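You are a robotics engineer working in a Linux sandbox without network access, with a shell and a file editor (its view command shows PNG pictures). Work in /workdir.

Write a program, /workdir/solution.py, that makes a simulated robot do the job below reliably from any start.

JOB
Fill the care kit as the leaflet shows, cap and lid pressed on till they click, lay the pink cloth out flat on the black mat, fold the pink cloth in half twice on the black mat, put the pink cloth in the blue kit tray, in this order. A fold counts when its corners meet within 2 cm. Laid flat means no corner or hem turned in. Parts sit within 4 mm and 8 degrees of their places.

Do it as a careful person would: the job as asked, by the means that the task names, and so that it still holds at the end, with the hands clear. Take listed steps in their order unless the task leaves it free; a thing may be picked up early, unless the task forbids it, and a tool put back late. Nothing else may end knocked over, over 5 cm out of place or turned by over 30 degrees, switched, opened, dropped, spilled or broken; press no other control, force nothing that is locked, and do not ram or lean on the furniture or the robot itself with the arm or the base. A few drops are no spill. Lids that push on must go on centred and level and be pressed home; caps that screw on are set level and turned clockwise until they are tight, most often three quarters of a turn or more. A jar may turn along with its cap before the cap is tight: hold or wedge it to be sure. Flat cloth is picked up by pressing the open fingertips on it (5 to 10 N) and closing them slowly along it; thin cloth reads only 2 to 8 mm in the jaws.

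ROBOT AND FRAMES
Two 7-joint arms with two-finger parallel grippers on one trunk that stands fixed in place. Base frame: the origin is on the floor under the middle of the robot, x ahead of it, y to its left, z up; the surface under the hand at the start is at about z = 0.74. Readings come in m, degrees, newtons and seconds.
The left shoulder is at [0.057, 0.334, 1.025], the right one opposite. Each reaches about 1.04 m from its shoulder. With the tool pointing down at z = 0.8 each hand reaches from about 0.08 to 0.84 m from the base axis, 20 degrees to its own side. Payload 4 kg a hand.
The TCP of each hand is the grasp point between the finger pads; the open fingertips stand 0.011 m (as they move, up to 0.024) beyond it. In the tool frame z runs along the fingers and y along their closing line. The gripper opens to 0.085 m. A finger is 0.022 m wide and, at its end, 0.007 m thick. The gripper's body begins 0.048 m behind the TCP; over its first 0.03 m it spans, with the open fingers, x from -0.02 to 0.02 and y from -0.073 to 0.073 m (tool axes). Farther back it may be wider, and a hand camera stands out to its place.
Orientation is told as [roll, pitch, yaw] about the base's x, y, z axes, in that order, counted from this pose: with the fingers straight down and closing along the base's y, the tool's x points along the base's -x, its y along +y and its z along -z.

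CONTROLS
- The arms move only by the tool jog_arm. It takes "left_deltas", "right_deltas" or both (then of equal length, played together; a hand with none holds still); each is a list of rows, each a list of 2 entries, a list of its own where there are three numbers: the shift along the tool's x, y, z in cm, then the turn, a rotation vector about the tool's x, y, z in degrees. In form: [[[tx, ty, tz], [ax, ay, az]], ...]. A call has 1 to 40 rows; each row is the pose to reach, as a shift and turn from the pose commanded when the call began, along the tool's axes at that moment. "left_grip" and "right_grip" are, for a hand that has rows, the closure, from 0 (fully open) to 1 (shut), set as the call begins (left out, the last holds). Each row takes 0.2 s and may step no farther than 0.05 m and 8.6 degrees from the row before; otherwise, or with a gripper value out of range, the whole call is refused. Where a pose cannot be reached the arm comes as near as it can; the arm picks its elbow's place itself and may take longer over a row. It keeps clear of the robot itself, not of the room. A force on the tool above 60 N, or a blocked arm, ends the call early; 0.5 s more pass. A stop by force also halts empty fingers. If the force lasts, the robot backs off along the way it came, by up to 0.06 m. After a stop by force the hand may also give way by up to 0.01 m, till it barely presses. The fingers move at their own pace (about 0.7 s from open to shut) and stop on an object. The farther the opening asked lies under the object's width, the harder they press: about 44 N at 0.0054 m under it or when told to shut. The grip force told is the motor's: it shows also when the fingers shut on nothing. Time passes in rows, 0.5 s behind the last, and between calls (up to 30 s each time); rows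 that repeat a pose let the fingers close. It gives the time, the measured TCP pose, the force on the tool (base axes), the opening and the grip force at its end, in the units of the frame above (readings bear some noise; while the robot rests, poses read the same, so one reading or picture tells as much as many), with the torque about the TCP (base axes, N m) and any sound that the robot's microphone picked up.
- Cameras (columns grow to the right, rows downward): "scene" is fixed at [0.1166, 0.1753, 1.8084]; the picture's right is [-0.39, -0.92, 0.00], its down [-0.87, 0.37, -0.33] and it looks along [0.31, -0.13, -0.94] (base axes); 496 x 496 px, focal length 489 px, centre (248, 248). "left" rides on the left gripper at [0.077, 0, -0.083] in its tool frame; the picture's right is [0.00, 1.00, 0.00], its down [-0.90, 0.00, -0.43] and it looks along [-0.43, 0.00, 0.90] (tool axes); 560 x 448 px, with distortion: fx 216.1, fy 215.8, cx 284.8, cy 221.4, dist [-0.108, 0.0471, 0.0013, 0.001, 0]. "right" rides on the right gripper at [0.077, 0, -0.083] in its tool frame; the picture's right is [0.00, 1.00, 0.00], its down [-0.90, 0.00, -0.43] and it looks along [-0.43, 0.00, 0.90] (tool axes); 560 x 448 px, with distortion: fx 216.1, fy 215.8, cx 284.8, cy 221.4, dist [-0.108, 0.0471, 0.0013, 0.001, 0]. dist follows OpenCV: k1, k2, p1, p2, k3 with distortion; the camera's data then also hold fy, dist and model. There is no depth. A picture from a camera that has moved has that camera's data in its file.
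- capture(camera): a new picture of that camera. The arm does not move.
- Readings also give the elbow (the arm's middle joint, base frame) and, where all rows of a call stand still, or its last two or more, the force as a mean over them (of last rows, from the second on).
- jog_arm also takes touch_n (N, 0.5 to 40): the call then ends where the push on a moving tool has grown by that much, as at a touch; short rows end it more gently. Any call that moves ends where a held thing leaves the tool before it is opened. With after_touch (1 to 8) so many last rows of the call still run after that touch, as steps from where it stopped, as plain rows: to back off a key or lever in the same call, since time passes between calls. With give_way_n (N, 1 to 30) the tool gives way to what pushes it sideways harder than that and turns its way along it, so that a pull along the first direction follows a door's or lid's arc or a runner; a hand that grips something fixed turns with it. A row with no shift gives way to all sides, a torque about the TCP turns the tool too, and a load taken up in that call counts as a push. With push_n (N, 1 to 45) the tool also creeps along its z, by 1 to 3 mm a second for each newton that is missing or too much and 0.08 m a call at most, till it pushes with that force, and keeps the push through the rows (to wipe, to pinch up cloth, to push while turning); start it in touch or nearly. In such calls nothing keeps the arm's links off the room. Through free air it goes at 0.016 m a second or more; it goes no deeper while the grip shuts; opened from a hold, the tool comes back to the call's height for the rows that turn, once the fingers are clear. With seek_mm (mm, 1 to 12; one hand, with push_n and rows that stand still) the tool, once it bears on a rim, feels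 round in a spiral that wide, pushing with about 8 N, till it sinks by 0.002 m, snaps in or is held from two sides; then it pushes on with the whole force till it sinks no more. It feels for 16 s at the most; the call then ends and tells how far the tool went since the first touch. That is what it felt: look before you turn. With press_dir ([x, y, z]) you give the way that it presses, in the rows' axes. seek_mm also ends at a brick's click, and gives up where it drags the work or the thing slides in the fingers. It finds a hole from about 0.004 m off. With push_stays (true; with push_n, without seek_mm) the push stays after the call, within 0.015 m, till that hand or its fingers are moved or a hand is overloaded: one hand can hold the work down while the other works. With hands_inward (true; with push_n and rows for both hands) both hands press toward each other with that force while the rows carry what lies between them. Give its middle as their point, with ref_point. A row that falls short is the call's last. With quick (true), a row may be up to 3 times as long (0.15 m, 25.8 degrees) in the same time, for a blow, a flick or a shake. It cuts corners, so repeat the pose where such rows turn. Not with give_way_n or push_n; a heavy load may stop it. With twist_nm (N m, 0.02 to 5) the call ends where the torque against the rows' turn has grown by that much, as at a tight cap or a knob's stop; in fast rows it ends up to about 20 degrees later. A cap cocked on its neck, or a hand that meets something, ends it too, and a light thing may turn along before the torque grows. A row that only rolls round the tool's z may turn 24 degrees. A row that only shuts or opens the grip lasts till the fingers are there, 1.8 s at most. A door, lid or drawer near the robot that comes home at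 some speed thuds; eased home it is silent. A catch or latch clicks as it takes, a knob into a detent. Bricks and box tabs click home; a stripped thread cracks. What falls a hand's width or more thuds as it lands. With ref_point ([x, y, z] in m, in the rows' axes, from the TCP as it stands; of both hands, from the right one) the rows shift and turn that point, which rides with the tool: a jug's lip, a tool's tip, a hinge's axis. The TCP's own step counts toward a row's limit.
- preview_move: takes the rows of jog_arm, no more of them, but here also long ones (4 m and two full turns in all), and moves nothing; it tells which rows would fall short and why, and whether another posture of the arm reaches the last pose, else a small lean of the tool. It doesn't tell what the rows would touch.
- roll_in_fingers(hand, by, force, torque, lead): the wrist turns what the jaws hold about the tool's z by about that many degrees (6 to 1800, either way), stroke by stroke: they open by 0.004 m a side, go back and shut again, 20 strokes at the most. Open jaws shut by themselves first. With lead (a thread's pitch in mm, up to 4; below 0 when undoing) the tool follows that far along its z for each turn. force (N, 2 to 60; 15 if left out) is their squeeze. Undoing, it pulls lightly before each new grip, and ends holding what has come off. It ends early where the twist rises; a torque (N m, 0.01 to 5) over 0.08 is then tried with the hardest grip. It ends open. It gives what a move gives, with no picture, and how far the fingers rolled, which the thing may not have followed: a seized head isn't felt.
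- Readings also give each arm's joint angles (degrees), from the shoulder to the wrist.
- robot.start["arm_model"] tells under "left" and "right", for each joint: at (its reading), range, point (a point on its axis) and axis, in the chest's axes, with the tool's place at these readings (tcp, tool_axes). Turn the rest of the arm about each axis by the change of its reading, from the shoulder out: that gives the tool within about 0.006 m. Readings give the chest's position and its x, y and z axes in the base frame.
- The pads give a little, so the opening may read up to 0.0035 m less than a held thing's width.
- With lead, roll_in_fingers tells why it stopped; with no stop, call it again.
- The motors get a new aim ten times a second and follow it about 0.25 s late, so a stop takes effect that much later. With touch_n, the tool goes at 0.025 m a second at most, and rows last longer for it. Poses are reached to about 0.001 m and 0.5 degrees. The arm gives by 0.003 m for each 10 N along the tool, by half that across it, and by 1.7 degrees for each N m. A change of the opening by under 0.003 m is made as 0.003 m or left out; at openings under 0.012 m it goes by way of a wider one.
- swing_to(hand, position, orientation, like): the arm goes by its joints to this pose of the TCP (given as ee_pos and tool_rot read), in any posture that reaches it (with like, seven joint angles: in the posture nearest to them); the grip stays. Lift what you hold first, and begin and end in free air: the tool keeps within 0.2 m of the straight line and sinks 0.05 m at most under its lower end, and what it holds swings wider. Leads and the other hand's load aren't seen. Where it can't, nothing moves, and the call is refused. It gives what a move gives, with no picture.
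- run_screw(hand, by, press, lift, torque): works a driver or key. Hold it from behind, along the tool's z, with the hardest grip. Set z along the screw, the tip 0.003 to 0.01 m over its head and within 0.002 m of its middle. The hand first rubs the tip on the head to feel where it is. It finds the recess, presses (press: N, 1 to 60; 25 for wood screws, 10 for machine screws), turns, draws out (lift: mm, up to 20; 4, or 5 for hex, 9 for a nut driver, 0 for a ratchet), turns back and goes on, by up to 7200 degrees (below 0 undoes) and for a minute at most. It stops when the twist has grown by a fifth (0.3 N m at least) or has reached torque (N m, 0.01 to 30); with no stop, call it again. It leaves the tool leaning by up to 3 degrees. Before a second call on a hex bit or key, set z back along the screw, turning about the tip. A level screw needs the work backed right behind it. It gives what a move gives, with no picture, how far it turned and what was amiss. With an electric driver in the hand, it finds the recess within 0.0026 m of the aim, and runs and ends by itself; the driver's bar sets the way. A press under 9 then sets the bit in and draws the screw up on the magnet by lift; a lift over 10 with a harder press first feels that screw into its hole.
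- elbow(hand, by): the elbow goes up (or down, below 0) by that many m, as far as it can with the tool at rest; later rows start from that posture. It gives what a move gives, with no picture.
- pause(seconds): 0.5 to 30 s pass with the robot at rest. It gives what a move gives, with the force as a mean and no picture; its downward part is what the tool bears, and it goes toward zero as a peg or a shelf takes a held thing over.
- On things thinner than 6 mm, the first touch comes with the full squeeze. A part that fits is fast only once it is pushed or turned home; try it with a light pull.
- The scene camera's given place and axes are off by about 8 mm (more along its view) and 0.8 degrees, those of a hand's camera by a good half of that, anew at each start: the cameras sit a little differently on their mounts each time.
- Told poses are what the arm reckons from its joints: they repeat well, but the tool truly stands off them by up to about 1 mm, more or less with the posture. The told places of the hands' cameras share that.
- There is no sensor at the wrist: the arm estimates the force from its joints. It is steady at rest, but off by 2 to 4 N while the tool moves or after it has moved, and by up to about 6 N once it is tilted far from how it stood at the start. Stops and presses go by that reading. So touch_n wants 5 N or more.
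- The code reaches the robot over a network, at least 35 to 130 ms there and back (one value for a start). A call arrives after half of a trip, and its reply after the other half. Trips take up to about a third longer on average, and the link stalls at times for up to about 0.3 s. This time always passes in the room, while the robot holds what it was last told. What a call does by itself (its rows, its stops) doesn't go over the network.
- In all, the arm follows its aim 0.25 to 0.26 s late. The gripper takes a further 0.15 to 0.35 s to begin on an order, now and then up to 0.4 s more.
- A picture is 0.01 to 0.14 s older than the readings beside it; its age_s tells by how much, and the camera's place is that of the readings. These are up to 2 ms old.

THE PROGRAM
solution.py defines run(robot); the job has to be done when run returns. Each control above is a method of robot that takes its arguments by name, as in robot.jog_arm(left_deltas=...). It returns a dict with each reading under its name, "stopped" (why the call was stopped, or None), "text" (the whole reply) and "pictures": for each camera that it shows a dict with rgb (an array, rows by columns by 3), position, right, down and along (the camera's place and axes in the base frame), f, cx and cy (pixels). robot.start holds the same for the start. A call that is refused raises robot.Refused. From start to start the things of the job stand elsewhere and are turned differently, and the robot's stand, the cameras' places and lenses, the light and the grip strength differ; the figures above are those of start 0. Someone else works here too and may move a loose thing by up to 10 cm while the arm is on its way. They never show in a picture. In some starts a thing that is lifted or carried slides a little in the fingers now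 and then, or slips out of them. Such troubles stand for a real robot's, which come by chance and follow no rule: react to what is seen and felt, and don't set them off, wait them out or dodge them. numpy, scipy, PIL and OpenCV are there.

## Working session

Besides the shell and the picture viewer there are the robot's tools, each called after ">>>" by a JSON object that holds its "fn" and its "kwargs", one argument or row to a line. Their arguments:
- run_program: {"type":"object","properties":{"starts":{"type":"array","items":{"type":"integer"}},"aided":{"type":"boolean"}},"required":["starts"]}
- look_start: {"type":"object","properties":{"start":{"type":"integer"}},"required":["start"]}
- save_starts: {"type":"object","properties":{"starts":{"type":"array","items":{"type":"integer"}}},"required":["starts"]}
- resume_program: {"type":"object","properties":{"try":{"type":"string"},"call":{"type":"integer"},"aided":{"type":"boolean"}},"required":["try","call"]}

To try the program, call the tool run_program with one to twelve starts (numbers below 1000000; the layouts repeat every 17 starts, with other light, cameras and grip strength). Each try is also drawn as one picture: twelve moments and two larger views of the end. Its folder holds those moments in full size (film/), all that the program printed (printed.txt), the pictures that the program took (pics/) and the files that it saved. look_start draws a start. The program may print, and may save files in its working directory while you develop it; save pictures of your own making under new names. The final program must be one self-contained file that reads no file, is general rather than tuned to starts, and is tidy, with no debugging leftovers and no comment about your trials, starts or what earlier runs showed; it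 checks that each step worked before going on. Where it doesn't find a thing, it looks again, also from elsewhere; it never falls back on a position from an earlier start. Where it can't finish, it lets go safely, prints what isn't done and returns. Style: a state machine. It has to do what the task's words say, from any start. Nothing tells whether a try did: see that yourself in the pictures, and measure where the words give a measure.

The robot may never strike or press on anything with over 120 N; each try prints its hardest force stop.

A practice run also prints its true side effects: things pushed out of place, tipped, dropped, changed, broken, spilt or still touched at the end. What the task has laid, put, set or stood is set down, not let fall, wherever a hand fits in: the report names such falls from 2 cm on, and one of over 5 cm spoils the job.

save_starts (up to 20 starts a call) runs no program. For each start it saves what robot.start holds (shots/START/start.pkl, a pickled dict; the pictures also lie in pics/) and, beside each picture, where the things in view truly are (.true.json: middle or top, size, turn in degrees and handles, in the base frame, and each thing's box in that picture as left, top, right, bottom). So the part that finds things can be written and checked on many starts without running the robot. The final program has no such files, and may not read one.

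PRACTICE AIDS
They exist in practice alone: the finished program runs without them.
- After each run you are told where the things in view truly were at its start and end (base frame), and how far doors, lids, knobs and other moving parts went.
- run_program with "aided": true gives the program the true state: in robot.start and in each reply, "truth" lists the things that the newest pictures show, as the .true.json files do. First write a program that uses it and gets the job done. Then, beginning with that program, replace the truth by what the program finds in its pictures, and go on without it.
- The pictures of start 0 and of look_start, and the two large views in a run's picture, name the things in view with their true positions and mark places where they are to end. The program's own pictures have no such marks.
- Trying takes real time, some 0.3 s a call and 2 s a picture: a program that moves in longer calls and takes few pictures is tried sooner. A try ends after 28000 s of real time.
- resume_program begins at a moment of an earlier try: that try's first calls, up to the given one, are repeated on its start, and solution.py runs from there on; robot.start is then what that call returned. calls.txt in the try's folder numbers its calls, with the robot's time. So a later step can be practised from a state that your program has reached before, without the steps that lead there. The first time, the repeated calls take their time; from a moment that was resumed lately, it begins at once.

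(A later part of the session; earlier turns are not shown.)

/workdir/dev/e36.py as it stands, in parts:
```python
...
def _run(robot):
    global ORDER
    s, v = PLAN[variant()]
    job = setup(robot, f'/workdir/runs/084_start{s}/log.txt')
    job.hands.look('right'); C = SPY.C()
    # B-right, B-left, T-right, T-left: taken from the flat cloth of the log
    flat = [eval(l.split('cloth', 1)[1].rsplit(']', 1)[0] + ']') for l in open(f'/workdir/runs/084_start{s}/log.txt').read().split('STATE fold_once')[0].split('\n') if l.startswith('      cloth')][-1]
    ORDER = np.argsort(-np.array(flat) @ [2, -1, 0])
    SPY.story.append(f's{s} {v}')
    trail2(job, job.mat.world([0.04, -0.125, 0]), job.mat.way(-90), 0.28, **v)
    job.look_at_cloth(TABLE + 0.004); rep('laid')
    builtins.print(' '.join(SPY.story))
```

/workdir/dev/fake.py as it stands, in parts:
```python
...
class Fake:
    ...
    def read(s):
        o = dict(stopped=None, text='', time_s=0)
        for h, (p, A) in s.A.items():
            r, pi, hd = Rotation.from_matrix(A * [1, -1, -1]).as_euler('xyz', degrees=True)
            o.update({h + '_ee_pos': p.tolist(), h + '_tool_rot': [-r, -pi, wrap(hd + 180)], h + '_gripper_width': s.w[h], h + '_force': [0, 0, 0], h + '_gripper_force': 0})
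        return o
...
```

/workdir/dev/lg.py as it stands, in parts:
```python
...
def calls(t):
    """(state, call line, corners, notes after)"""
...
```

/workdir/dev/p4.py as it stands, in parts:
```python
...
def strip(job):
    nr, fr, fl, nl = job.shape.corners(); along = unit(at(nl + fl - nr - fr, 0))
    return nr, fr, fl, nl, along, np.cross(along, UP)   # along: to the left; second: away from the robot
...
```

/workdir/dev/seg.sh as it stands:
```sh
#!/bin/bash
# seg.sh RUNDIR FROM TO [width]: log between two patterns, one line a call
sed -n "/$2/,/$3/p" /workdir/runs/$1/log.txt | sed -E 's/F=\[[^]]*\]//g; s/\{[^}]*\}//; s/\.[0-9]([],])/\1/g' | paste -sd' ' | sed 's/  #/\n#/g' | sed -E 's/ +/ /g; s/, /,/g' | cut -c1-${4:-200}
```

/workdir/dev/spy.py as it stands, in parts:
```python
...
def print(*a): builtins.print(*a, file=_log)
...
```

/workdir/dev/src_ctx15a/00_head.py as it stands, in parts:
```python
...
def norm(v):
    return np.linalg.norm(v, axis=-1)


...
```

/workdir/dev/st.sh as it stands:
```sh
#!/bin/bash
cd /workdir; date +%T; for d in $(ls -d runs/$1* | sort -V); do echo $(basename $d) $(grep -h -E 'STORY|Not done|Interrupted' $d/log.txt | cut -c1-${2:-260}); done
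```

View /workdir/v/m.png

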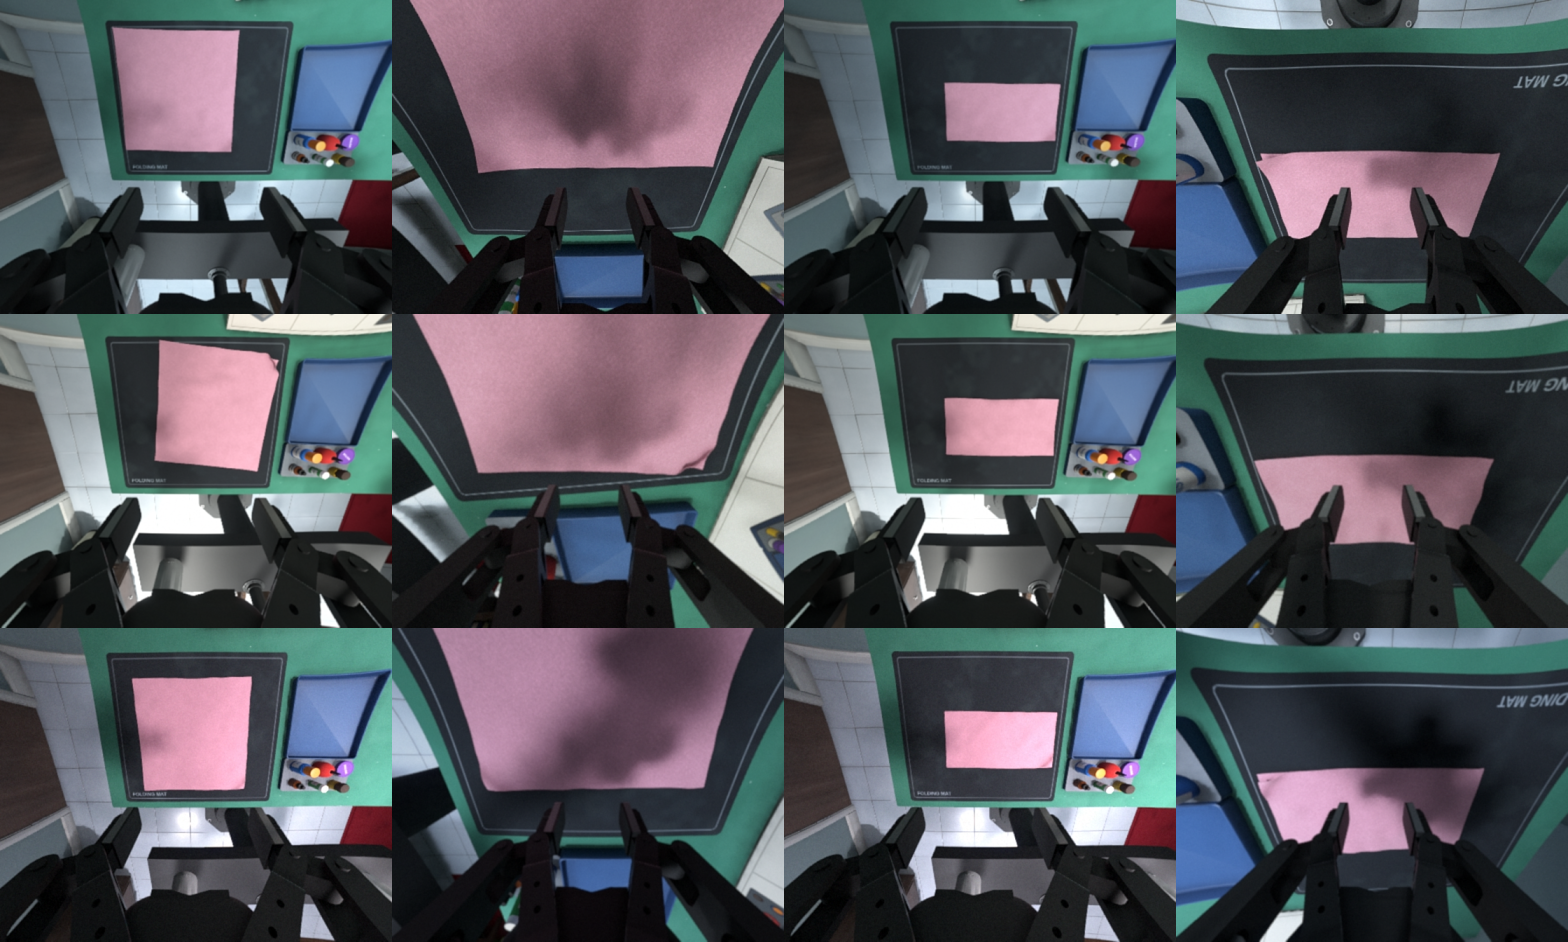

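```bash
cd /workdir; for r in 082 083 084; do dev/st.sh $r 900 | sed -E 's/STORY.* (P[0-9.]+\/[0-9.]+ J[0-9.]+\/[0-9.]+ [0-9]+ T-B)/\1/' | cut -c1-230; done; grep -E "cloth \[|#[0-9]+ " runs/091_start76/log.txt | sed -n '/#252 /,/#258 /p' | cut -c1-260
```

```text
11:16:20
082_start34 P2.1/2.4 J2.1/2.4 49 T-B[-4,-3][2,1] in2.0 h-0.3 h0.2 P8.4/3.2 J8.4/2.8 26 all22 [-14,2][-2,-17][-15,-2] F3.8 T3.8 26 all14 [-11,-1][-1,-9][-13,-6]
082_start35 P2.5/2.5 J2.5/2.5 49 T-B[-3,1][0,0] in2.0 h-0.2 h-3.0 h0.3 P2.0/3.1 J2.0/3.1 24 all17 [5,6][9,-10][5,6] F1.7 T1.7 25 all18 [3,4][5,-14][-1,-13]
082_start36 P2.2/1.9 J2.2/1.9 49 T-B[-1,1][3,1] in2.0 h-1.2 h-1.0 P1.9/3.3 J1.9/3.3 25 all22 [0,2][-7,-19][-1,-3] F1.9 T1.9 25 all21 [-1,0][-6,-20][-5,-14]
082_start37 P2.4/2.0 J2.4/2.0 50 T-B[-2,5][1,11] in9.0 h-0.6 h-0.5 P2.4/2.0 h-2.4 P3.3 J2.0/3.5 27 all31 [3,1][-2,-28][-14,-25] REJECTED
082_start38 Not done: CAP STORY 28 D 37 D 65 S 88 S 95 S 95 S 97 I 98 S 98 S 98 I 98 C 95 S 98 I 98 S
082_start39 P2.6/2.6 J2.6/2.6 49 T-B[-2,-3][2,-1] in9.0 h0.5 h-1.5 h-0.3 P1.9/3.5 J2.6/3.5 25 all21 [3,3][13,-15][10,0] F1.6 T1.6 26 all21 [3,1][9,-19][-3,-19]
082_start40 P2.4/2.0 J2.4/2.0 49 T-B[-1,3][0,0] in9.0 h-0.6 h-0.4 P2.7/2.7 J2.0/2.7 24 all22 [-2,3][19,-5][6,4] F2.0 T2.0 25 all23 [-2,1][20,-5][-2,-12]
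082_start42 P2.4/2.0 J2.4/2.0 49 T-B[-2,1][8,12] in2.0 h0.8 h-2.8 h0.1 P1.7/4.1 J2.0/4.8 25 all16 [-4,1][0,-14][-6,-4] F2.0 T2.0 18 all18 [-3,0][0,-15][-8,-16]
082_start44 P2.3/2.3 J2.3/2.3 49 T-B[-1,2][1,2] in9.0 h-1.1 h-0.2 P1.9/3.0 J1.9/4.2 24 all16 [10,0][5,-10][16,-2] F1.9 T1.9 25 all18 [13,-2][2,-14][12,-13]
082_start45 P2.0/2.3 J2.0/2.3 50 T-B[-1,2][-2,0] in9.0 h1.2 h0.3 P2.0/2.9 J2.0/3.5 25 all23 [11,3][-1,-14][16,2] F2.0 T2.0 24 all19 [10,2][-2,-13][9,-5]
082_start47 P1.9/2.5 J1.9/2.5 50 T-B[-1,5][-2,3] in2.0 h-0.6 h0.2 P1.5/0.0 h-3.9 P2.5 h0.1 P2.5 45 T-B[-27,-34][-11,26] h-0.7 h-1.0 P1.5/1.5 h1.0 P1.9 h-2.7 P3.1 J1.5/3.1 28 all87 [-3,-18][-24,-47][-46,-74] REJECTED
082_start49 P2.2/2.2 J2.2/2.2 50 T-B[-1,6][-3,4] in9.0 h-1.0 h-4.5 h-0.7 P2.2/3.3 J3.7/3.7 25 all37 [-3,-3][11,-16][33,-9] F1.9 T1.5 4 all32 [-4,-3][8,-19][25,-16]
11:16:20
083_start35 P2.5/2.5 J2.5/2.5 49 T-B[-2,0][0,-6] V2 h-0.2 h0.3 P2.0/3.1 R3.1 J2.0/3.1 25 all13 [-8,1][3,-5][-4,0] F3.9 T2.5 25 all11 [-8,-1][3,-3][-6,-1]
083_start36 P2.2/2.2 J2.2/2.2 49 T-B[-2,0][2,1] V1 h-0.3 h-2.7 h0.1 P1.9/4.4 R3.3 J1.9/3.7 26 all19 [-11,-2][3,-7][-16,-9] F5.6 T2.2 25 all16 [-10,-2][2,-3][-14,-4]
083_start37 P2.4/2.4 J2.4/2.4 50 T-B[-1,3][7,15] V0 h-0.9 h-1.7 h-0.0 P4.8/3.3 R2.9 J2.0/2.9 26 all36 [-2,1][18,-28][-11,-7] F1.5 T1.5 24 all23 [-3,-1][-1,-17][-14,-18]
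083_start39 P2.6/1.9 J2.6/1.9 49 T-B[0,4][-2,4] V1 h0.8 h-0.8 P1.9/2.9 R2.9 J1.9/2.9 26 all29 [-5,-1][-14,-25][-21,-20] F1.9 T1.9 26 all33 [-5,-2][-16,-23][-23,-23]
083_start40 P2.0/2.0 J2.0/2.0 48 T-B[-3,-3][14,-6] V0 h0.3 h-0.3 P1.5/3.2 R4.4 J2.0/4.4 25 all19 [-11,3][8,-1][-9,2] F4.4 T2.7 24 all18 [-8,0][8,0][-10,-2]
083_start42 P2.0/2.4 J2.0/2.4 49 T-B[-2,-4][9,9] V2 h-2.0 h0.4 P2.0/3.1 R2.7 J2.0/2.7 25 all21 [5,4][3,-17][2,-4] F2.0 T2.0 25 all19 [5,1][0,-17][-2,-15]
083_start44 P1.9/2.3 J1.9/2.3 49 T-B[-2,-4][13,-4] V0 h-0.7 h-0.1 P5.3/3.4 R2.3 42 T-B[1,0][8,-2] REJECTED h-3.8 h-1.3 h-0.0 P11.8/3.4 R4.9 J2.7/5.3 27 all43 [-34,-4][9,-1][-13,2] REJECTED
083_start45 Not done: CAP STORY 34 D 75 S S 87 S 90 S 90 C 90 S 91 S 92 S 95 S S 95 I
083_start47 P1.9/1.9 J1.9/1.9 49 T-B[-2,4][-4,2] V1 h-0.6 h-3.7 h0.4 P1.9/3.7 R2.8 J1.9/2.8 26 all30 [-9,-4][-9,-24][-23,-19] F1.5 T1.5 26 all42 [-7,-2][-11,-22][-30,-30]
083_start49 P2.2/2.2 J2.2/2.2 50 T-B[-1,4][-2,3] V2 h-1.8 h-6.0 h-4.1 h-0.6 P1.5/3.0 R3.7 J1.9/4.1 26 all13 [-9,1][2,-4][-11,-2] F0.0 T0.0
083_start50 P2.0/2.0 J2.0/2.0 49 T-B[-1,-4][0,0] V0 h-0.5 h-2.3 h-0.3 P2.0/3.6 R3.2 J2.0/3.2 24 all15 [-9,1][-5,-13][-8,-2] F4.8 T2.0 25 all13 [-8,-1][-4,-10][-9,-10]
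083_start51 P1.9/1.9 J1.9/1.9 50 T-B[-3,-2][2,3] V1 h-1.1 h-1.1 P1.5/3.1 R2.5 45 T-B[-12,-10][-9,20] h-5.1 h-1.6 h0.3 P1.5/2.8 R2.5 45 T-B[-16,-16][-5,11] REJECTED h-6.9 h-1.0 P1.9/3.1 R2.8 J1.9/2.8 28 all55 [-5,4][-14,-33][-33,-4
11:16:20
084_start52 P2.0/2.3 J2.0/2.3 49 T-B[-2,1][-2,-4] V1 h-1 h-3 h0 P7.6/4.3 R3.3 J2.3/4.0 25 all19 [-8,4][8,-4][-10,2] F3.3 J3.3 25 all17 [-6,0][7,-1][-10,-2]
084_start53 P2.0/2.3 J2.0/2.3 49 T-B[-1,-2][0,-2] V0 h0 h-1 P1.7/2.9 R2.0 J1.7/2.0 30 all165 [64,-13][-85,-59][-94,-61] REJECTED
084_start56 Not done: CAP STORY 29 D 75 S 88 S 88 S 93 S 95 S 95 S 96 S 96 S 96 I C
084_start57 P2.4/2.0 J2.4/2.0 49 T-B[-3,1][0,-5] V1 h-1 h-4 h-1 h0 P7.3/3.3 R3.3 J2.0/3.5 25 all19 [-2,6][16,1][2,8] F3.5 J3.5 25 all17 [-2,2][15,1][-2,0]
084_start58 P2.0/2.0 J2.0/2.0 49 T-B[-3,1][-1,-5] V0 h-1 h0 P1.5/3.6 R4.8 J1.5/5.2 26 all17 [-15,2][0,-5][-11,3] F3.6 J3.6 25 all12 [-12,-1][-1,-3][-11,-1]
084_start60 Not done: CAP STORY 34 D 60 S 68 S 71 S 77 S 81 S 89 S 98 S 95 S 98 I 98 C 95 S
084_start61 P2.0/2.0 J2.0/2.0 49 T-B[-3,3][1,-1] V0 h-1 h0 P2.0/4.0 R2.6 J2.0/4.0 24 all18 [-7,-5][-10,-15][-9,-1] F2.0 J2.0 25 all19 [-4,0][-10,-12][-15,-11]
084_start63 P2.4/2.4 J2.4/2.4 49 T-B[-4,3][1,-3] V2 h-1 h-2 h0 P2.7/3.2 R3.2 J2.0/4.0 25 all16 [-3,0][12,-6][2,2] F2.4 J2.4 25 all18 [-5,-2][13,0][-5,-2]
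084_start64 P2.5/2.5 J2.5/2.5 49 T-B[-1,8][-2,6] V2 h-1 h-4 h0 P2.0/3.2 R2.7 J2.0/2.5 25 all20 [0,0][0,-20][-2,-7] F2.0 J2.0 26 all22 [0,0][-2,-20][-9,-20]
084_start65 Not done: CAP STORY 34 D 72 S 95 S S 93 S C 96 S 97 S 97 S
084_start66 P2.5/2.5 J2.5/2.5 50 T-B[-1,-3][-3,-4] V2 h-1 h-1 h-0 P3.2/3.2 R2.7 J2.0/3.5 25 all15 [6,10][14,-3][10,9] F1.5 J1.5 25 all16 [4,7][14,-4][0,-8]
084_start67 P2.0/2.4 J2.0/2.4 50 T-B[-1,-6][1,-4] V1 h-1 h-2 h-0 P1.5/3.2 R4.1 J1.5/4.8 25 all13 [-9,6][-5,-5][-6,1] F1.5 J1.5 25 all13 [-6,3][-4,-8][-1,-7]
  #252 t=472.1 {} l [637.0, 31.2, 805.3] [0.0, -0.1, 179.7] F=[-1.0, 0.0, -1.4] w=1.9/6.1 r [496.2, 31.4, 806.7] [0.0, -28.0, -0.3] F=[-0.1, -1.0, -0.8] w=3.4/7.7 
      cloth [[-81, -171, 1], [-91, 67, 1], [-89, 68, 1], [-76, -163, 17]] 0.41
  #253 capture right
  #254 t=476.5 {} l [599.9, 222.4, 929.2] [0.1, -0.1, 179.7] F=[0.2, -0.1, 0.5] w=1.9/6.1 r [459.5, 222.9, 931.2] [-0.1, -28.0, -0.3] F=[0.3, -0.7, -0.5] w=3.4/7.7 
      cloth [[-124, 136, 29], [-121, 137, 30], [-122, 142, 35], [-114, 117, 41]] 0.1
  #255 t=482.8 {} l [680.5, -44.0, 771.4] [3.0, 3.1, 179.7] F=[-0.5, 0.5, 2.5] w=1.9/6.6 r [541.9, -43.0, 777.0] [0.8, -28.4, -1.0] F=[0.1, 1.9, 5.7] w=3.0/32.9 
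      cloth [[-43, 7, 1], [-39, 8, 1], [-40, 6, 2], [-41, -8, 1]] 0.24
  #256 t=485.8 {'left_grip': 0.65, 'right_grip': 0.65} l [680.4, -44.0, 770.3] [3.0, 3.1, 179.7] F=[0.0, -0.3, 0.3] w=30.0/0.0 r [542.5, -43.2, 777.8] [0.8, -28.5, -1.0] F=[0.0, 0.4, 0.3] w=29.6/0.1 
      cloth [[-45, 3, 1], [-42, 5, 1], [-43, 4, 2], [-42, -16, 1]] 0.24
  #257 t=486.8 {} l [680.4, -44.0, 770.4] [3.0, 3.1, 179.7] F=[-1.1, -0.4, 0.5] w=30.0/0.0 r [540.6, -45.4, 772.7] [0.2, -28.0, -0.7] F=[-0.5, -0.4, 0.1] w=29.6/0.1 
      cloth [[-45, 3, 1], [-42, 5, 1], [-43, 4, 2], [-42, -16, 1]] 0.24
  #258 t=488.4 {} l [680.6, -44.7, 825.6] [3.0, 3.1, 179.7] F=[0.9, 0.3, -0.2] w=30.0/0.0 r [542.7, -42.5, 832.1] [0.9, -28.2, -0.9] F=[-1.2, 0.3, -1.1] w=29.6/0.0 
```

```bash
cd /workdir; cat > dev/ld.py <<'E'
"""ld.py RUNS: corner offsets through the second lay-down"""
import sys,glob,re,numpy as np
for no in sys.argv[1:]:
  for d in sorted(glob.glob(f'/workdir/runs/{no}_*'),key=lambda d:int(d.split('start')[-1])):
    L=open(d+'/log.txt').read().split('\n')
    tr=[i for i,l in enumerate(L) if l.strip().startswith('trail')]
    f2=[i for i,l in enumerate(L) if 'STATE fold_twice' in l]; f1=[i for i,l in enumerate(L) if 'STATE fold_once' in l]
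    if not f2 or tr[-1]<f2[-1]: continue
    cl=lambda l:np.array(eval(l[l.index('[['):l.index(']]')+2]))
    flat=cl([l for l in L[:f1[-1]] if 'cloth [[' in l][-1]); o=np.argsort(-flat@[2,-1,0]); br=np.argmax(flat@[1,-1,0]); o=[br]+list(o[1:])
    seg=L[f2[-1]:tr[-1]]; calls=[(seg[i],cl(seg[i+1])) for i in range(len(seg)-1) if seg[i].startswith('  #') and 'cloth [[' in seg[i+1]]
    k=max(i for i,(l,c) in enumerate(calls) if "_grip" in l)
    s=lambda v:str(np.asarray(v).tolist()).replace(' ','')
    hang,end,op,fin=calls[k-2][1][o],calls[k-1][1][o],calls[k][1][o],calls[-1][1][o]
    F=[round(eval(f)[2],1) for f in re.findall(r'F=(\[.*?\])',calls[k-1][0])]
    print(d[14:].replace('_start','s'),'hang z',s(hang[:,2]),'end',s((end-end[0])[1:,:2]),'F',s(F),'moved y',s((fin-end)[:,1]),'x',s((fin-end)[:,0]))
E
python3 dev/ld.py 082 083 084 091
```

```text
082s34 hang z [28,29,41,41] end [[-15,2],[-3,-16],[-16,-5]] F [7.0,7.6] moved y [-2,-2,-3,1] x [-1,0,0,0]
082s35 hang z [34,30,38,36] end [[4,5],[13,-4],[6,2]] F [-0.4,1.5] moved y [6,7,0,10] x [4,5,0,3]
082s36 hang z [30,28,45,43] end [[0,2],[-7,-19],[-1,-4]] F [0.5,0.7] moved y [0,0,0,1] x [0,0,0,0]
082s37 hang z [32,31,67,62] end [[4,0],[-3,-28],[-13,-27]] F [-0.2,3.8] moved y [0,1,0,2] x [-1,-2,0,-2]
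082s39 hang z [33,27,44,37] end [[5,2],[13,-11],[13,-2]] F [0.6,5.6] moved y [-6,-5,-10,-4] x [-2,-4,-2,-5]
082s40 hang z [29,29,37,37] end [[-2,1],[18,-4],[6,-1]] F [9.6,1.9] moved y [0,2,-1,5] x [0,0,1,0]
082s42 hang z [28,26,46,37] end [[-4,1],[-1,-13],[-6,-5]] F [-1.1,4.3] moved y [-2,-2,-3,-1] x [-2,-2,-1,-2]
082s44 hang z [29,30,35,36] end [[11,-1],[5,-10],[18,-4]] F [0.6,5.9] moved y [0,1,0,2] x [0,-1,0,-2]
082s45 hang z [32,30,46,39] end [[11,2],[-1,-11],[18,-1]] F [2.1,6.8] moved y [-5,-4,-8,-2] x [-2,-2,-2,-4]
082s47 hang z [31,59,78,107] end [[-1,-17],[-24,-46],[-44,-86]] F [1.5,1.0] moved y [1,0,0,13] x [0,-2,0,-2]
082s49 hang z [29,28,47,41] end [[1,0],[11,-11],[36,-9]] F [3.3,6.5] moved y [-3,-6,-8,-3] x [-2,-6,-2,-5]
083s35 hang z [35,35,37,36] end [[-8,1],[3,-5],[-4,1]] F [-0.6,0.2] moved y [0,0,0,-1] x [0,0,0,0]
083s36 hang z [34,34,38,43] end [[-10,-2],[3,-5],[-16,-10]] F [0.4,4.1] moved y [-1,-1,-3,0] x [0,-1,0,0]
083s37 hang z [33,33,59,42] end [[-2,1],[17,-28],[-11,-6]] F [0.2,3.0] moved y [0,0,0,-1] x [-1,-1,0,-1]
083s39 hang z [33,34,57,51] end [[-5,-1],[-14,-25],[-21,-20]] F [0.9,0.7] moved y [0,0,0,0] x [0,0,0,0]
083s40 hang z [32,31,35,36] end [[-11,3],[8,-1],[-8,2]] F [1.6,-0.1] moved y [0,0,0,0] x [0,0,0,-1]
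083s42 hang z [42,39,64,51] end [[5,4],[3,-17],[2,-5]] F [-1.2,0.2] moved y [0,0,0,1] x [0,0,0,0]
083s44 hang z [51,57,54,56] end [[-35,-4],[9,-1],[-13,1]] F [7.4,1.1] moved y [0,0,0,1] x [0,1,0,0]
083s47 hang z [40,44,60,58] end [[-10,-4],[-10,-25],[-22,-19]] F [1.8,1.3] moved y [-1,-1,0,-1] x [-1,0,0,-2]
083s49 hang z [34,31,35,35] end [[-9,1],[2,-4],[-10,-1]] F [1.3,3.9] moved y [0,0,0,-1] x [0,0,0,-1]
083s50 hang z [32,33,45,40] end [[-9,1],[-6,-13],[-8,-4]] F [-0.4,5.6] moved y [-1,-1,-1,1] x [-1,-1,0,-1]
083s51 hang z [39,36,59,78] end [[-5,4],[-15,-33],[-34,-41]] F [1.7,6.9] moved y [-1,-1,-1,-3] x [-1,-1,0,0]
084s52 hang z [33,32,36,37] end [[-7,4],[8,-4],[-9,2]] F [7.9,3.2] moved y [0,0,0,0] x [0,-1,0,-1]
084s53 hang z [1,1,39,40] end [[64,-16],[-85,-59],[-93,-62]] F [1.3,-2.2] moved y [0,3,0,1] x [0,0,0,-1]
084s57 hang z [34,34,37,37] end [[-1,7],[17,1],[4,6]] F [4.1,2.6] moved y [0,-1,0,2] x [1,0,0,-1]
084s58 hang z [33,32,36,36] end [[-15,2],[0,-5],[-7,2]] F [0.5,1.6] moved y [0,0,0,1] x [0,0,0,-4]
084s61 hang z [35,52,46,48] end [[-6,-5],[-10,-15],[-8,-2]] F [1.9,5.1] moved y [0,0,0,1] x [0,-1,0,-1]
084s63 hang z [34,38,35,38] end [[-3,0],[12,-6],[4,1]] F [12.2,2.1] moved y [-1,-1,-1,0] x [2,2,2,0]
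084s64 hang z [35,38,51,55] end [[0,-1],[0,-20],[-2,-8]] F [4.4,0.1] moved y [0,1,0,1] x [0,0,0,0]
084s66 hang z [39,32,42,40] end [[7,11],[14,-2],[12,10]] F [6.6,3.4] moved y [-1,-2,-2,-2] x [-1,-2,-1,-3]
084s67 hang z [31,31,38,38] end [[-10,4],[-6,-6],[-6,0]] F [1.0,4.1] moved y [-1,1,0,0] x [-1,0,0,-1]
091s76 hang z [29,30,41,35] end [[4,1],[2,-15],[3,-1]] F [2.5,5.7] moved y [-4,-3,-8,-2] x [-2,-3,-1,-3]
091s77 hang z [32,27,33,36] end [[-23,3],[-9,-6],[-8,3]] F [7.7,1.3] moved y [0,1,0,2] x [0,-1,0,-1]
091s85 hang z [38,36,41,41] end [[5,2],[10,-10],[2,3]] F [14.9,3.6] moved y [0,-1,0,3] x [1,-2,0,-1]
091s88 hang z [32,35,56,41] end [[-4,3],[-8,-22],[-3,-1]] F [6.4,1.8] moved y [0,0,0,2] x [1,1,1,2]
091s99 hang z [36,34,40,35] end [[-15,1],[-24,-17],[-3,4]] F [2.0,4.6] moved y [-1,-1,-2,0] x [0,1,0,1]
```

```bash
cd /workdir; cat > dev/ld2.py <<'E'
"""ld2.py RUNDIRS: how far each layer is drawn in, call by call, in the second fold"""
import sys,glob,re,numpy as np
for d in sys.argv[1:]:
    L=open('/workdir/runs/'+d+'/log.txt').read().split('\n')
    f2=[i for i,l in enumerate(L) if 'STATE fold_twice' in l]; f1=[i for i,l in enumerate(L) if 'STATE fold_once' in l]
    cl=lambda l:np.array(eval(l[l.index('[['):l.index(']]')+2]))
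    flat=cl([l for l in L[:f1[-1]] if 'cloth [[' in l][-1]); o=np.argsort(-flat@[2,-1,0]); br=np.argmax(flat@[1,-1,0]); o=[br]+list(o[1:])
    seg=L[f2[-1]:]; calls=[(seg[i],cl(seg[i+1])[o]) for i in range(len(seg)-1) if seg[i].startswith('  #') and 'cloth [[' in seg[i+1]]
    c0=calls[0][1]; out=[]; last=None
    for l,c in calls:
        if c[:,2].min()>25: break
        m=c-c0; w=re.findall(r' r .*?F=\[.*?, .*?, (.*?)\] w=(.*?)/',l)
        t=f'B{m[0,1]-m[1,1]} T{m[2,1]-m[3,1]} x{(m[0,0]+m[1,0])//2},{(m[2,0]+m[3,0])//2}'
        if w: out.append(f'w{float(w[0][1]):.0f} F{float(w[0][0]):.0f} '+(t if t!=last else '')); last=t
    print(d,' | '.join(out[2:]))
E
python3 dev/ld2.py 083_start39 083_start47 084_start64 084_start53 084_start61 084_start52 084_start57 084_start58 084_start67
```

```text
083_start39 w48 F8 B0 T1 x0,0 | w47 F2  | w47 F1 B0 T4 x0,0 | w47 F5  | w42 F5 B2 T6 x0,1 | w36 F4 B8 T13 x-1,1 | w29 F6 B13 T18 x0,2 | w23 F4 B19 T23 x0,2 | w18 F5 B23 T27 x1,4 | w11 F5 B29 T33 x0,3 | w3 F3 B39 T43 x0,4 | w3 F-1 B39 T42 x-1,3 | w29 F-1 B40 T42 x-1,3 | w29 F-1 B40 T45 x0,-1 | w3 F-1 B41 T78 x-1,-12 | w3 F-2 B65 T103 x-4,-14
083_start47 w47 F7  | w47 F1  | w47 F2 B0 T3 x0,1 | w47 F2 B0 T5 x0,1 | w47 F3 B0 T6 x0,2 | w42 F4 B5 T9 x-1,2 | w34 F6 B10 T14 x0,3 | w30 F5 B14 T19 x1,5 | w23 F5 B23 T27 x-2,3 | w17 F6 B28 T32 x0,4 | w10 F6 B32 T37 x1,5 | w4 F4 B41 T44 x-1,4 | w4 F-1 B40 T43 x-1,3 | w30 F-1  | w30 F-0 B40 T41 x0,2 | w3 F0 B42 T77 x-2,-11 | w3 F-2 B65 T103 x-7,-15
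084_start64 w48 F8  | w48 F3  | w48 F4 B1 T3 x0,0 | w48 F5 B1 T6 x0,1 | w48 F6 B0 T6 x0,1 | w42 F6 B2 T10 x0,2 | w36 F6 B6 T15 x0,2 | w30 F7 B14 T21 x-2,2 | w24 F7 B19 T27 x-3,1 | w18 F6 B24 T34 x-4,2 | w12 F6 B30 T39 x-5,1 | w4 F4 B36 T44 x-6,1 | w3 F1 B36 T46 x-7,-1 | w15 F0  | w15 F1 B39 T51 x-10,-5 | w3 F1 B42 T63 x-11,-9 | w3 F1 B62 T85 x-13,-10
084_start53 w48 F7  | w48 F0  | w48 F-1 B0 T3 x0,1 | w48 F2 B0 T5 x0,1 | w42 F2 B4 T7 x3,5 | w36 F2 B8 T11 x2,4 | w30 F4 B11 T15 x2,5 | w24 F4 B17 T21 x2,5 | w18 F4 B22 T26 x3,6 | w12 F2 B28 T32 x3,6 | w3 F1 B38 T40 x1,4 | w3 F-2 B38 T39 x0,2 | w15 F-2 B36 T38 x0,3 | w15 F-2 B31 T34 x-1,3 | w2 F-2 B32 T43 x-1,-1 | w2 F-1 B41 T65 x3,-1 | w2 F-1 B211 T296 x107,22 | w2 F-2 B313 T300 x138,17 | w30 F-2 B311 T298 x138,17 | w30 F-2  | w30 F-2 B310 T299 x138,17 | w30 F-1 
084_start61 w48 F12 B0 T0 x0,-1 | w47 F4  | w47 F4 B0 T4 x0,0 | w48 F8  | w40 F9 B3 T8 x2,4 | w36 F7 B15 T18 x-2,0 | w28 F8 B15 T18 x-2,2 | w23 F8 B18 T21 x0,4 | w18 F9 B22 T25 x-1,3 | w11 F10 B29 T32 x-3,1 | w4 F5 B40 T48 x-3,-1 | w4 F-0 B40 T47 x-4,-1 | w15 F-1 B41 T47 x-3,-1 | w15 F-1 B39 T41 x-5,-2 | w3 F-1 B40 T44 x-5,-4 | w3 F0 B63 T65 x-5,-4
084_start52 w48 F11 B0 T1 x0,0 | w40 F3 B1 T11 x-1,-3 | w47 F4 B1 T8 x-1,0 | w47 F4 B1 T9 x-1,0 | w48 F8 B1 T9 x-1,1 | w43 F8 B2 T9 x-1,2 | w37 F11 B11 T18 x-1,2 | w31 F9 B10 T18 x1,6 | w25 F8 B12 T21 x1,6 | w19 F8 B17 T29 x1,7 | w12 F8 B24 T35 x0,5 | w4 F4 B35 T43 x-2,3 | w4 F0 B38 T45 x-2,3 | w13 F-0  | w13 F0 B38 T43 x-2,2 | w3 F-0  | w3 F0 B58 T66 x-4,0
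084_start57 w48 F9 B0 T1 x0,0 | w47 F4 B0 T0 x0,0 | w47 F4 B1 T5 x0,0 | w47 F3 B1 T8 x0,1 | w47 F3 B1 T10 x0,1 | w48 F6  | w42 F6 B1 T10 x0,3 | w35 F5 B4 T14 x1,5 | w30 F6 B9 T19 x1,6 | w23 F6 B14 T24 x0,5 | w17 F6 B22 T30 x-2,4 | w11 F6 B27 T37 x-1,4 | w3 F4 B39 T43 x-3,2 | w3 F-0  | w13 F-1  | w13 F0 B36 T38 x-5,1 | w3 F0 B38 T41 x-6,-1 | w3 F-1 B59 T66 x-7,-2
084_start58 w48 F10  | w47 F4  | w47 F3 B0 T4 x0,1 | w48 F8 B0 T5 x0,1 | w42 F8 B0 T6 x0,1 | w37 F7 B2 T10 x2,4 | w30 F8 B8 T16 x1,3 | w24 F8 B14 T21 x0,3 | w18 F7 B22 T29 x-1,2 | w11 F9 B34 T42 x-3,0 | w4 F6 B39 T44 x-2,2 | w4 F0 B41 T46 x-3,1 | w15 F-0  | w15 F0 B41 T40 x-3,0 | w5 F-0 B41 T41 x-3,0 | w5 F-0 B58 T62 x-2,1
084_start67 w48 F13 B0 T1 x0,0 | w47 F4  | w48 F6 B0 T5 x0,1 | w48 F6 B0 T6 x0,1 | w48 F9 B0 T6 x0,2 | w38 F12 B4 T12 x1,3 | w35 F10 B8 T15 x0,3 | w27 F9 B17 T25 x0,3 | w22 F11 B21 T29 x-1,3 | w19 F11 B34 T39 x-3,2 | w10 F13 B34 T39 x-1,4 | w3 F8 B42 T45 x1,6 | w3 F1  | w13 F0  | w13 F1 B42 T45 x-1,4 | w4 F1 B42 T44 x-1,3 | w4 F-1 B61 T63 x0,4
```

```bash
cd /workdir; cat > dev/c3.py <<'E'
"""c3.py RUNDIR.. : corner 3's height and shortening (along its diagonal) at each look and call of the folds"""
import sys,re,numpy as np
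for d in sys.argv[1:]:
    L=open('/workdir/runs/'+d+'/log.txt').read().split('\n'); out=[]; last=None; st=''
    for l in L:
        if l.startswith('STATE'): st=l.split()[1]
        if 'cloth [[' in l:
            c=np.array(eval(l[l.index('[['):l.index(']]')+2]))
            if st=='inspect': t=f'[z{c[3,2]} s{np.linalg.norm((c[0]+c[2]-c[1]-c[3])[:2]):.0f}]'
            elif st.startswith('fold'): t=f'{st[5]}{c[3,2]}'
            else: t=st[0].upper()
            if t!=last: out.append(t)
            last=t
    print(d,' '.join(out))
E
python3 dev/c3.py 091_start88 091_start76 091_start93 091_start85 083_start37 083_start42 082_start34 084_start60 084_start65 084_start56 083_start45 082_start38
```

```text
091_start88 C [z1 s139] D [z1 s110] D [z16 s55] S [z27 s48] S [z27 s31] S [z27 s28] S [z27 s29] S [z27 s32] I [z10 s16] C [z10 s20] S [z10 s19] C [z7 s6] o7 o6 o5 o6 o41 o12 [z12 s11] t12 t11 t10 t11 t10 t56 t3 [z3 s22] S C F
091_start76 C [z1 s174] D [z1 s141] D [z1 s119] S [z24 s72] S [z25 s36] S [z25 s18] S [z25 s22] I [z14 s2] o14 o36 o18 [z18 s8] t18 t17 t15 t16 t18 t17 t16 t17 t41 t1 [z1 s18] S C F
091_start93 C [z1 s174] D [z1 s97] D [z19 s102] D [z10 s129] S [z14 s24] S [z14 s10] C [z14 s8] S [z13 s6] o13 o37 o14 [z14 s6] t14 t15 t14 t15 t14 [z14 s5]
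091_start85 C [z1 s92] D [z1 s96] D [z1 s45] D [z1 s75] S [z1 s177] D [z1 s86] S [z1 s83] S [z1 s66] S [z1 s50] S [z1 s37] S [z1 s12] o1 o41 o2 [z2 s5] t2 t1 t2 t41 t1 [z1 s19] S C F
083_start37 C [z1 s137] D [z1 s148] S [z1 s102] S [z26 s30] S [z28 s30] S [z30 s34] I [z21 s25] S [z21 s28] S [z21 s29] I [z19 s14] o19 o18 o17 o18 o46 o18 [z18 s14] t18 t19 t18 t59 t0 [z0 s34] S C
083_start42 C [z1 s174] D [z1 s108] S [z26 s38] S [z26 s33] S [z26 s34] I [z10 s14] S [z10 s20] S [z10 s14] I [z10 s14] o10 o43 o10 [z10 s17] t10 t9 t64 t1 t2 [z2 s11] S C
082_start34 C [z1 s92] D [z1 s110] D [z24 s39] D [z12 s85] S [z15 s83] S [z15 s25] S [z15 s110] S [z15 s75] S [z15 s11] C [z15 s9] S [z15 s1] o15 o14 o36 o16 [z16 s7] t16 t17 t16 t41 t1 [z1 s13] S C
084_start60 C [z1 s127] D [z1 s127] S [z1 s136] S [z1 s160] S [z1 s163] S [z27 s80] S [z17 s64] S [z17 s22] S [z14 s17] S [z17 s21] I [z16 s17] C [z15 s18] S
084_start65 C [z1 s146] D [z1 s78] S [z1 s83] S [z1 s73] S [z1 s75] S [z1 s74] C [z1 s84] S [z1 s78] S [z1 s77] S
084_start56 C [z1 s169] D [z1 s177] S [z2 s139] S [z1 s116] S [z1 s70] S [z1 s42] S [z1 s37] S [z1 s12] S [z1 s8] S [z1 s11] I [z2 s7] C
083_start45 C [z1 s229] D [z1 s159] S [z1 s107] S [z1 s114] S [z1 s85] S [z1 s96] C [z1 s95] S [z1 s82] S [z1 s60] S [z1 s14] S [z1 s15] S [z1 s14] I
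082_start38 C [z1 s166] D [z1 s215] D [z1 s92] S [z22 s65] S [z20 s53] S [z20 s50] S [z20 s53] I [z17 s41] S [z16 s44] S [z13 s44] I [z13 s44] C [z13 s44] S [z13 s47] I [z13 s44] S
```

```bash
cd /workdir; cat > /tmp/z2.py <<'E'
import sys,glob,re,cv2,numpy as np
L=[]
for d in sys.argv[1:]:
    d='/workdir/runs/'+d; log=open(d+'/log.txt').read()
    a,b=log.split('STATE stow')[:2]
    ns=[int(re.findall(r'#(\d+) capture',a)[-2]),int(re.findall(r'#(\d+) capture',a)[-1]),int(re.findall(r'#(\d+) capture right',b)[-1])]
    ims=[cv2.imread(f'{d}/shot_{n:03d}.png') for n in ns]
    top=cv2.imread(f'{d}/dbg_{ns[1]:03d}.png')[130:430,180:480]
    L.append(np.hstack([cv2.resize(ims[0][60:360,80:480],None,fx=1.1,fy=1.1),cv2.resize(top,None,fx=1.1,fy=1.1),cv2.resize(ims[2][60:360,80:480],None,fx=1.1,fy=1.1)]))
cv2.imwrite('/workdir/v/m.png',np.vstack(L))
E
python3 /tmp/z2.py 091_start76 091_start88 091_start77; dev/seg.sh 091_start76 'STATE stow' 'STATE check_stowed' 210
```

```text
STATE stow t=497.2 wall=1478 
#262 t=500.1 l [499,350,1049] [0,20,-179] w=85.1/0.0 cloth [[-45,3,1],[-42,5,1],[-43,4,2],[-42,-16,1]] 0.25 
#263 t=502.4 r [519,-257,1093] [0,12,-179] w=29.6/0.1 cloth [[-45,3,1],[-42,5,1],[-43,4,2],[-42,-16,1]] 0.25 
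#264 capture right align ([578,-259],0.63,[],0.66) corners ('sides',[137,146,148,156],'diag',[210,205]) 
#265 t=505.4 r [615,-63,833] [0,0,-175] w=36.9/0.1 cloth [[-45,3,1],[-42,5,1],[-43,4,2],[-42,-16,1]] 0.25 
#266 capture right lies_in True 
#267 t=507.4 r [614,-64,783] [0,0,-175] w=36.9/0.1 cloth [[-45,3,1],[-42,5,1],[-43,4,2],[-42,-16,1]] 0.25 
#268 t=508.6 r [615,-63,768] [0,0,-175] w=36.9/0.1 cloth [[-45,3,1],[-42,5,1],[-43,4,2],[-42,-16,1]] 0.25 
#269 t=509.8 r [614,-59,769] [0,0,-175] w=27.0/0.1 cloth [[-45,3,1],[-42,5,1],[-43,3,2],[-42,-16,1]] 0.25 
#270 t=511.1 r [614,-54,769] [0,0,-175] w=17.5/0.0 cloth [[-45,3,1],[-42,5,1],[-44,2,2],[-42,-16,1]] 0.25 
#271 t=512.2 r [614,-51,769] [0,0,-175] w=11.8/0.1 cloth [[-45,3,1],[-42,5,1],[-44,2,2],[-42,-16,1]] 0.25 
#272 t=513.5 r [614,-47,770] [0,0,-175] w=1.5/33.1 cloth [[-45,3,1],[-42,5,1],[-44,-2,2],[-42,-16,1]] 0.25 pinch_flap None 
#273 t=519.3 r [625,-324,775] [0,-0,-179] w=1.5/32.7 cloth [[-28,-259,5],[-26,-258,5],[-34,-280,7],[-28,-280,5]] 0.26 
#274 t=520.9 r [626,-324,776] [0,-0,-179] w=29.6/0.0 cloth [[-28,-259,5],[-26,-258,5],[-35,-280,7],[-28,-279,5]] 0.27 
#275 t=521.9 r [626,-324,776] [0,-0,-179] w=29.6/0.1 cloth [[-28,-259,5],[-26,-258,5],[-35,-280,7],[-28,-279,5]] 0.27 
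#276 t=523.5 r [626,-324,830] [0,-0,-179] w=29.6/0.1 cloth [[-28,-259,5],[-26,-258,5],[-35,-280,7],[-28,-279,5]] 0.27 
#277 t=526.1 r [400,-399,1050] [-0,20,-160] w=29.6/0.1 cloth [[-28,-259,5],[-26,-258,5],[-35,-280,7],[-28,-279,5]] 0.27 STATE check_stowed t=526.1 wall=1585
```

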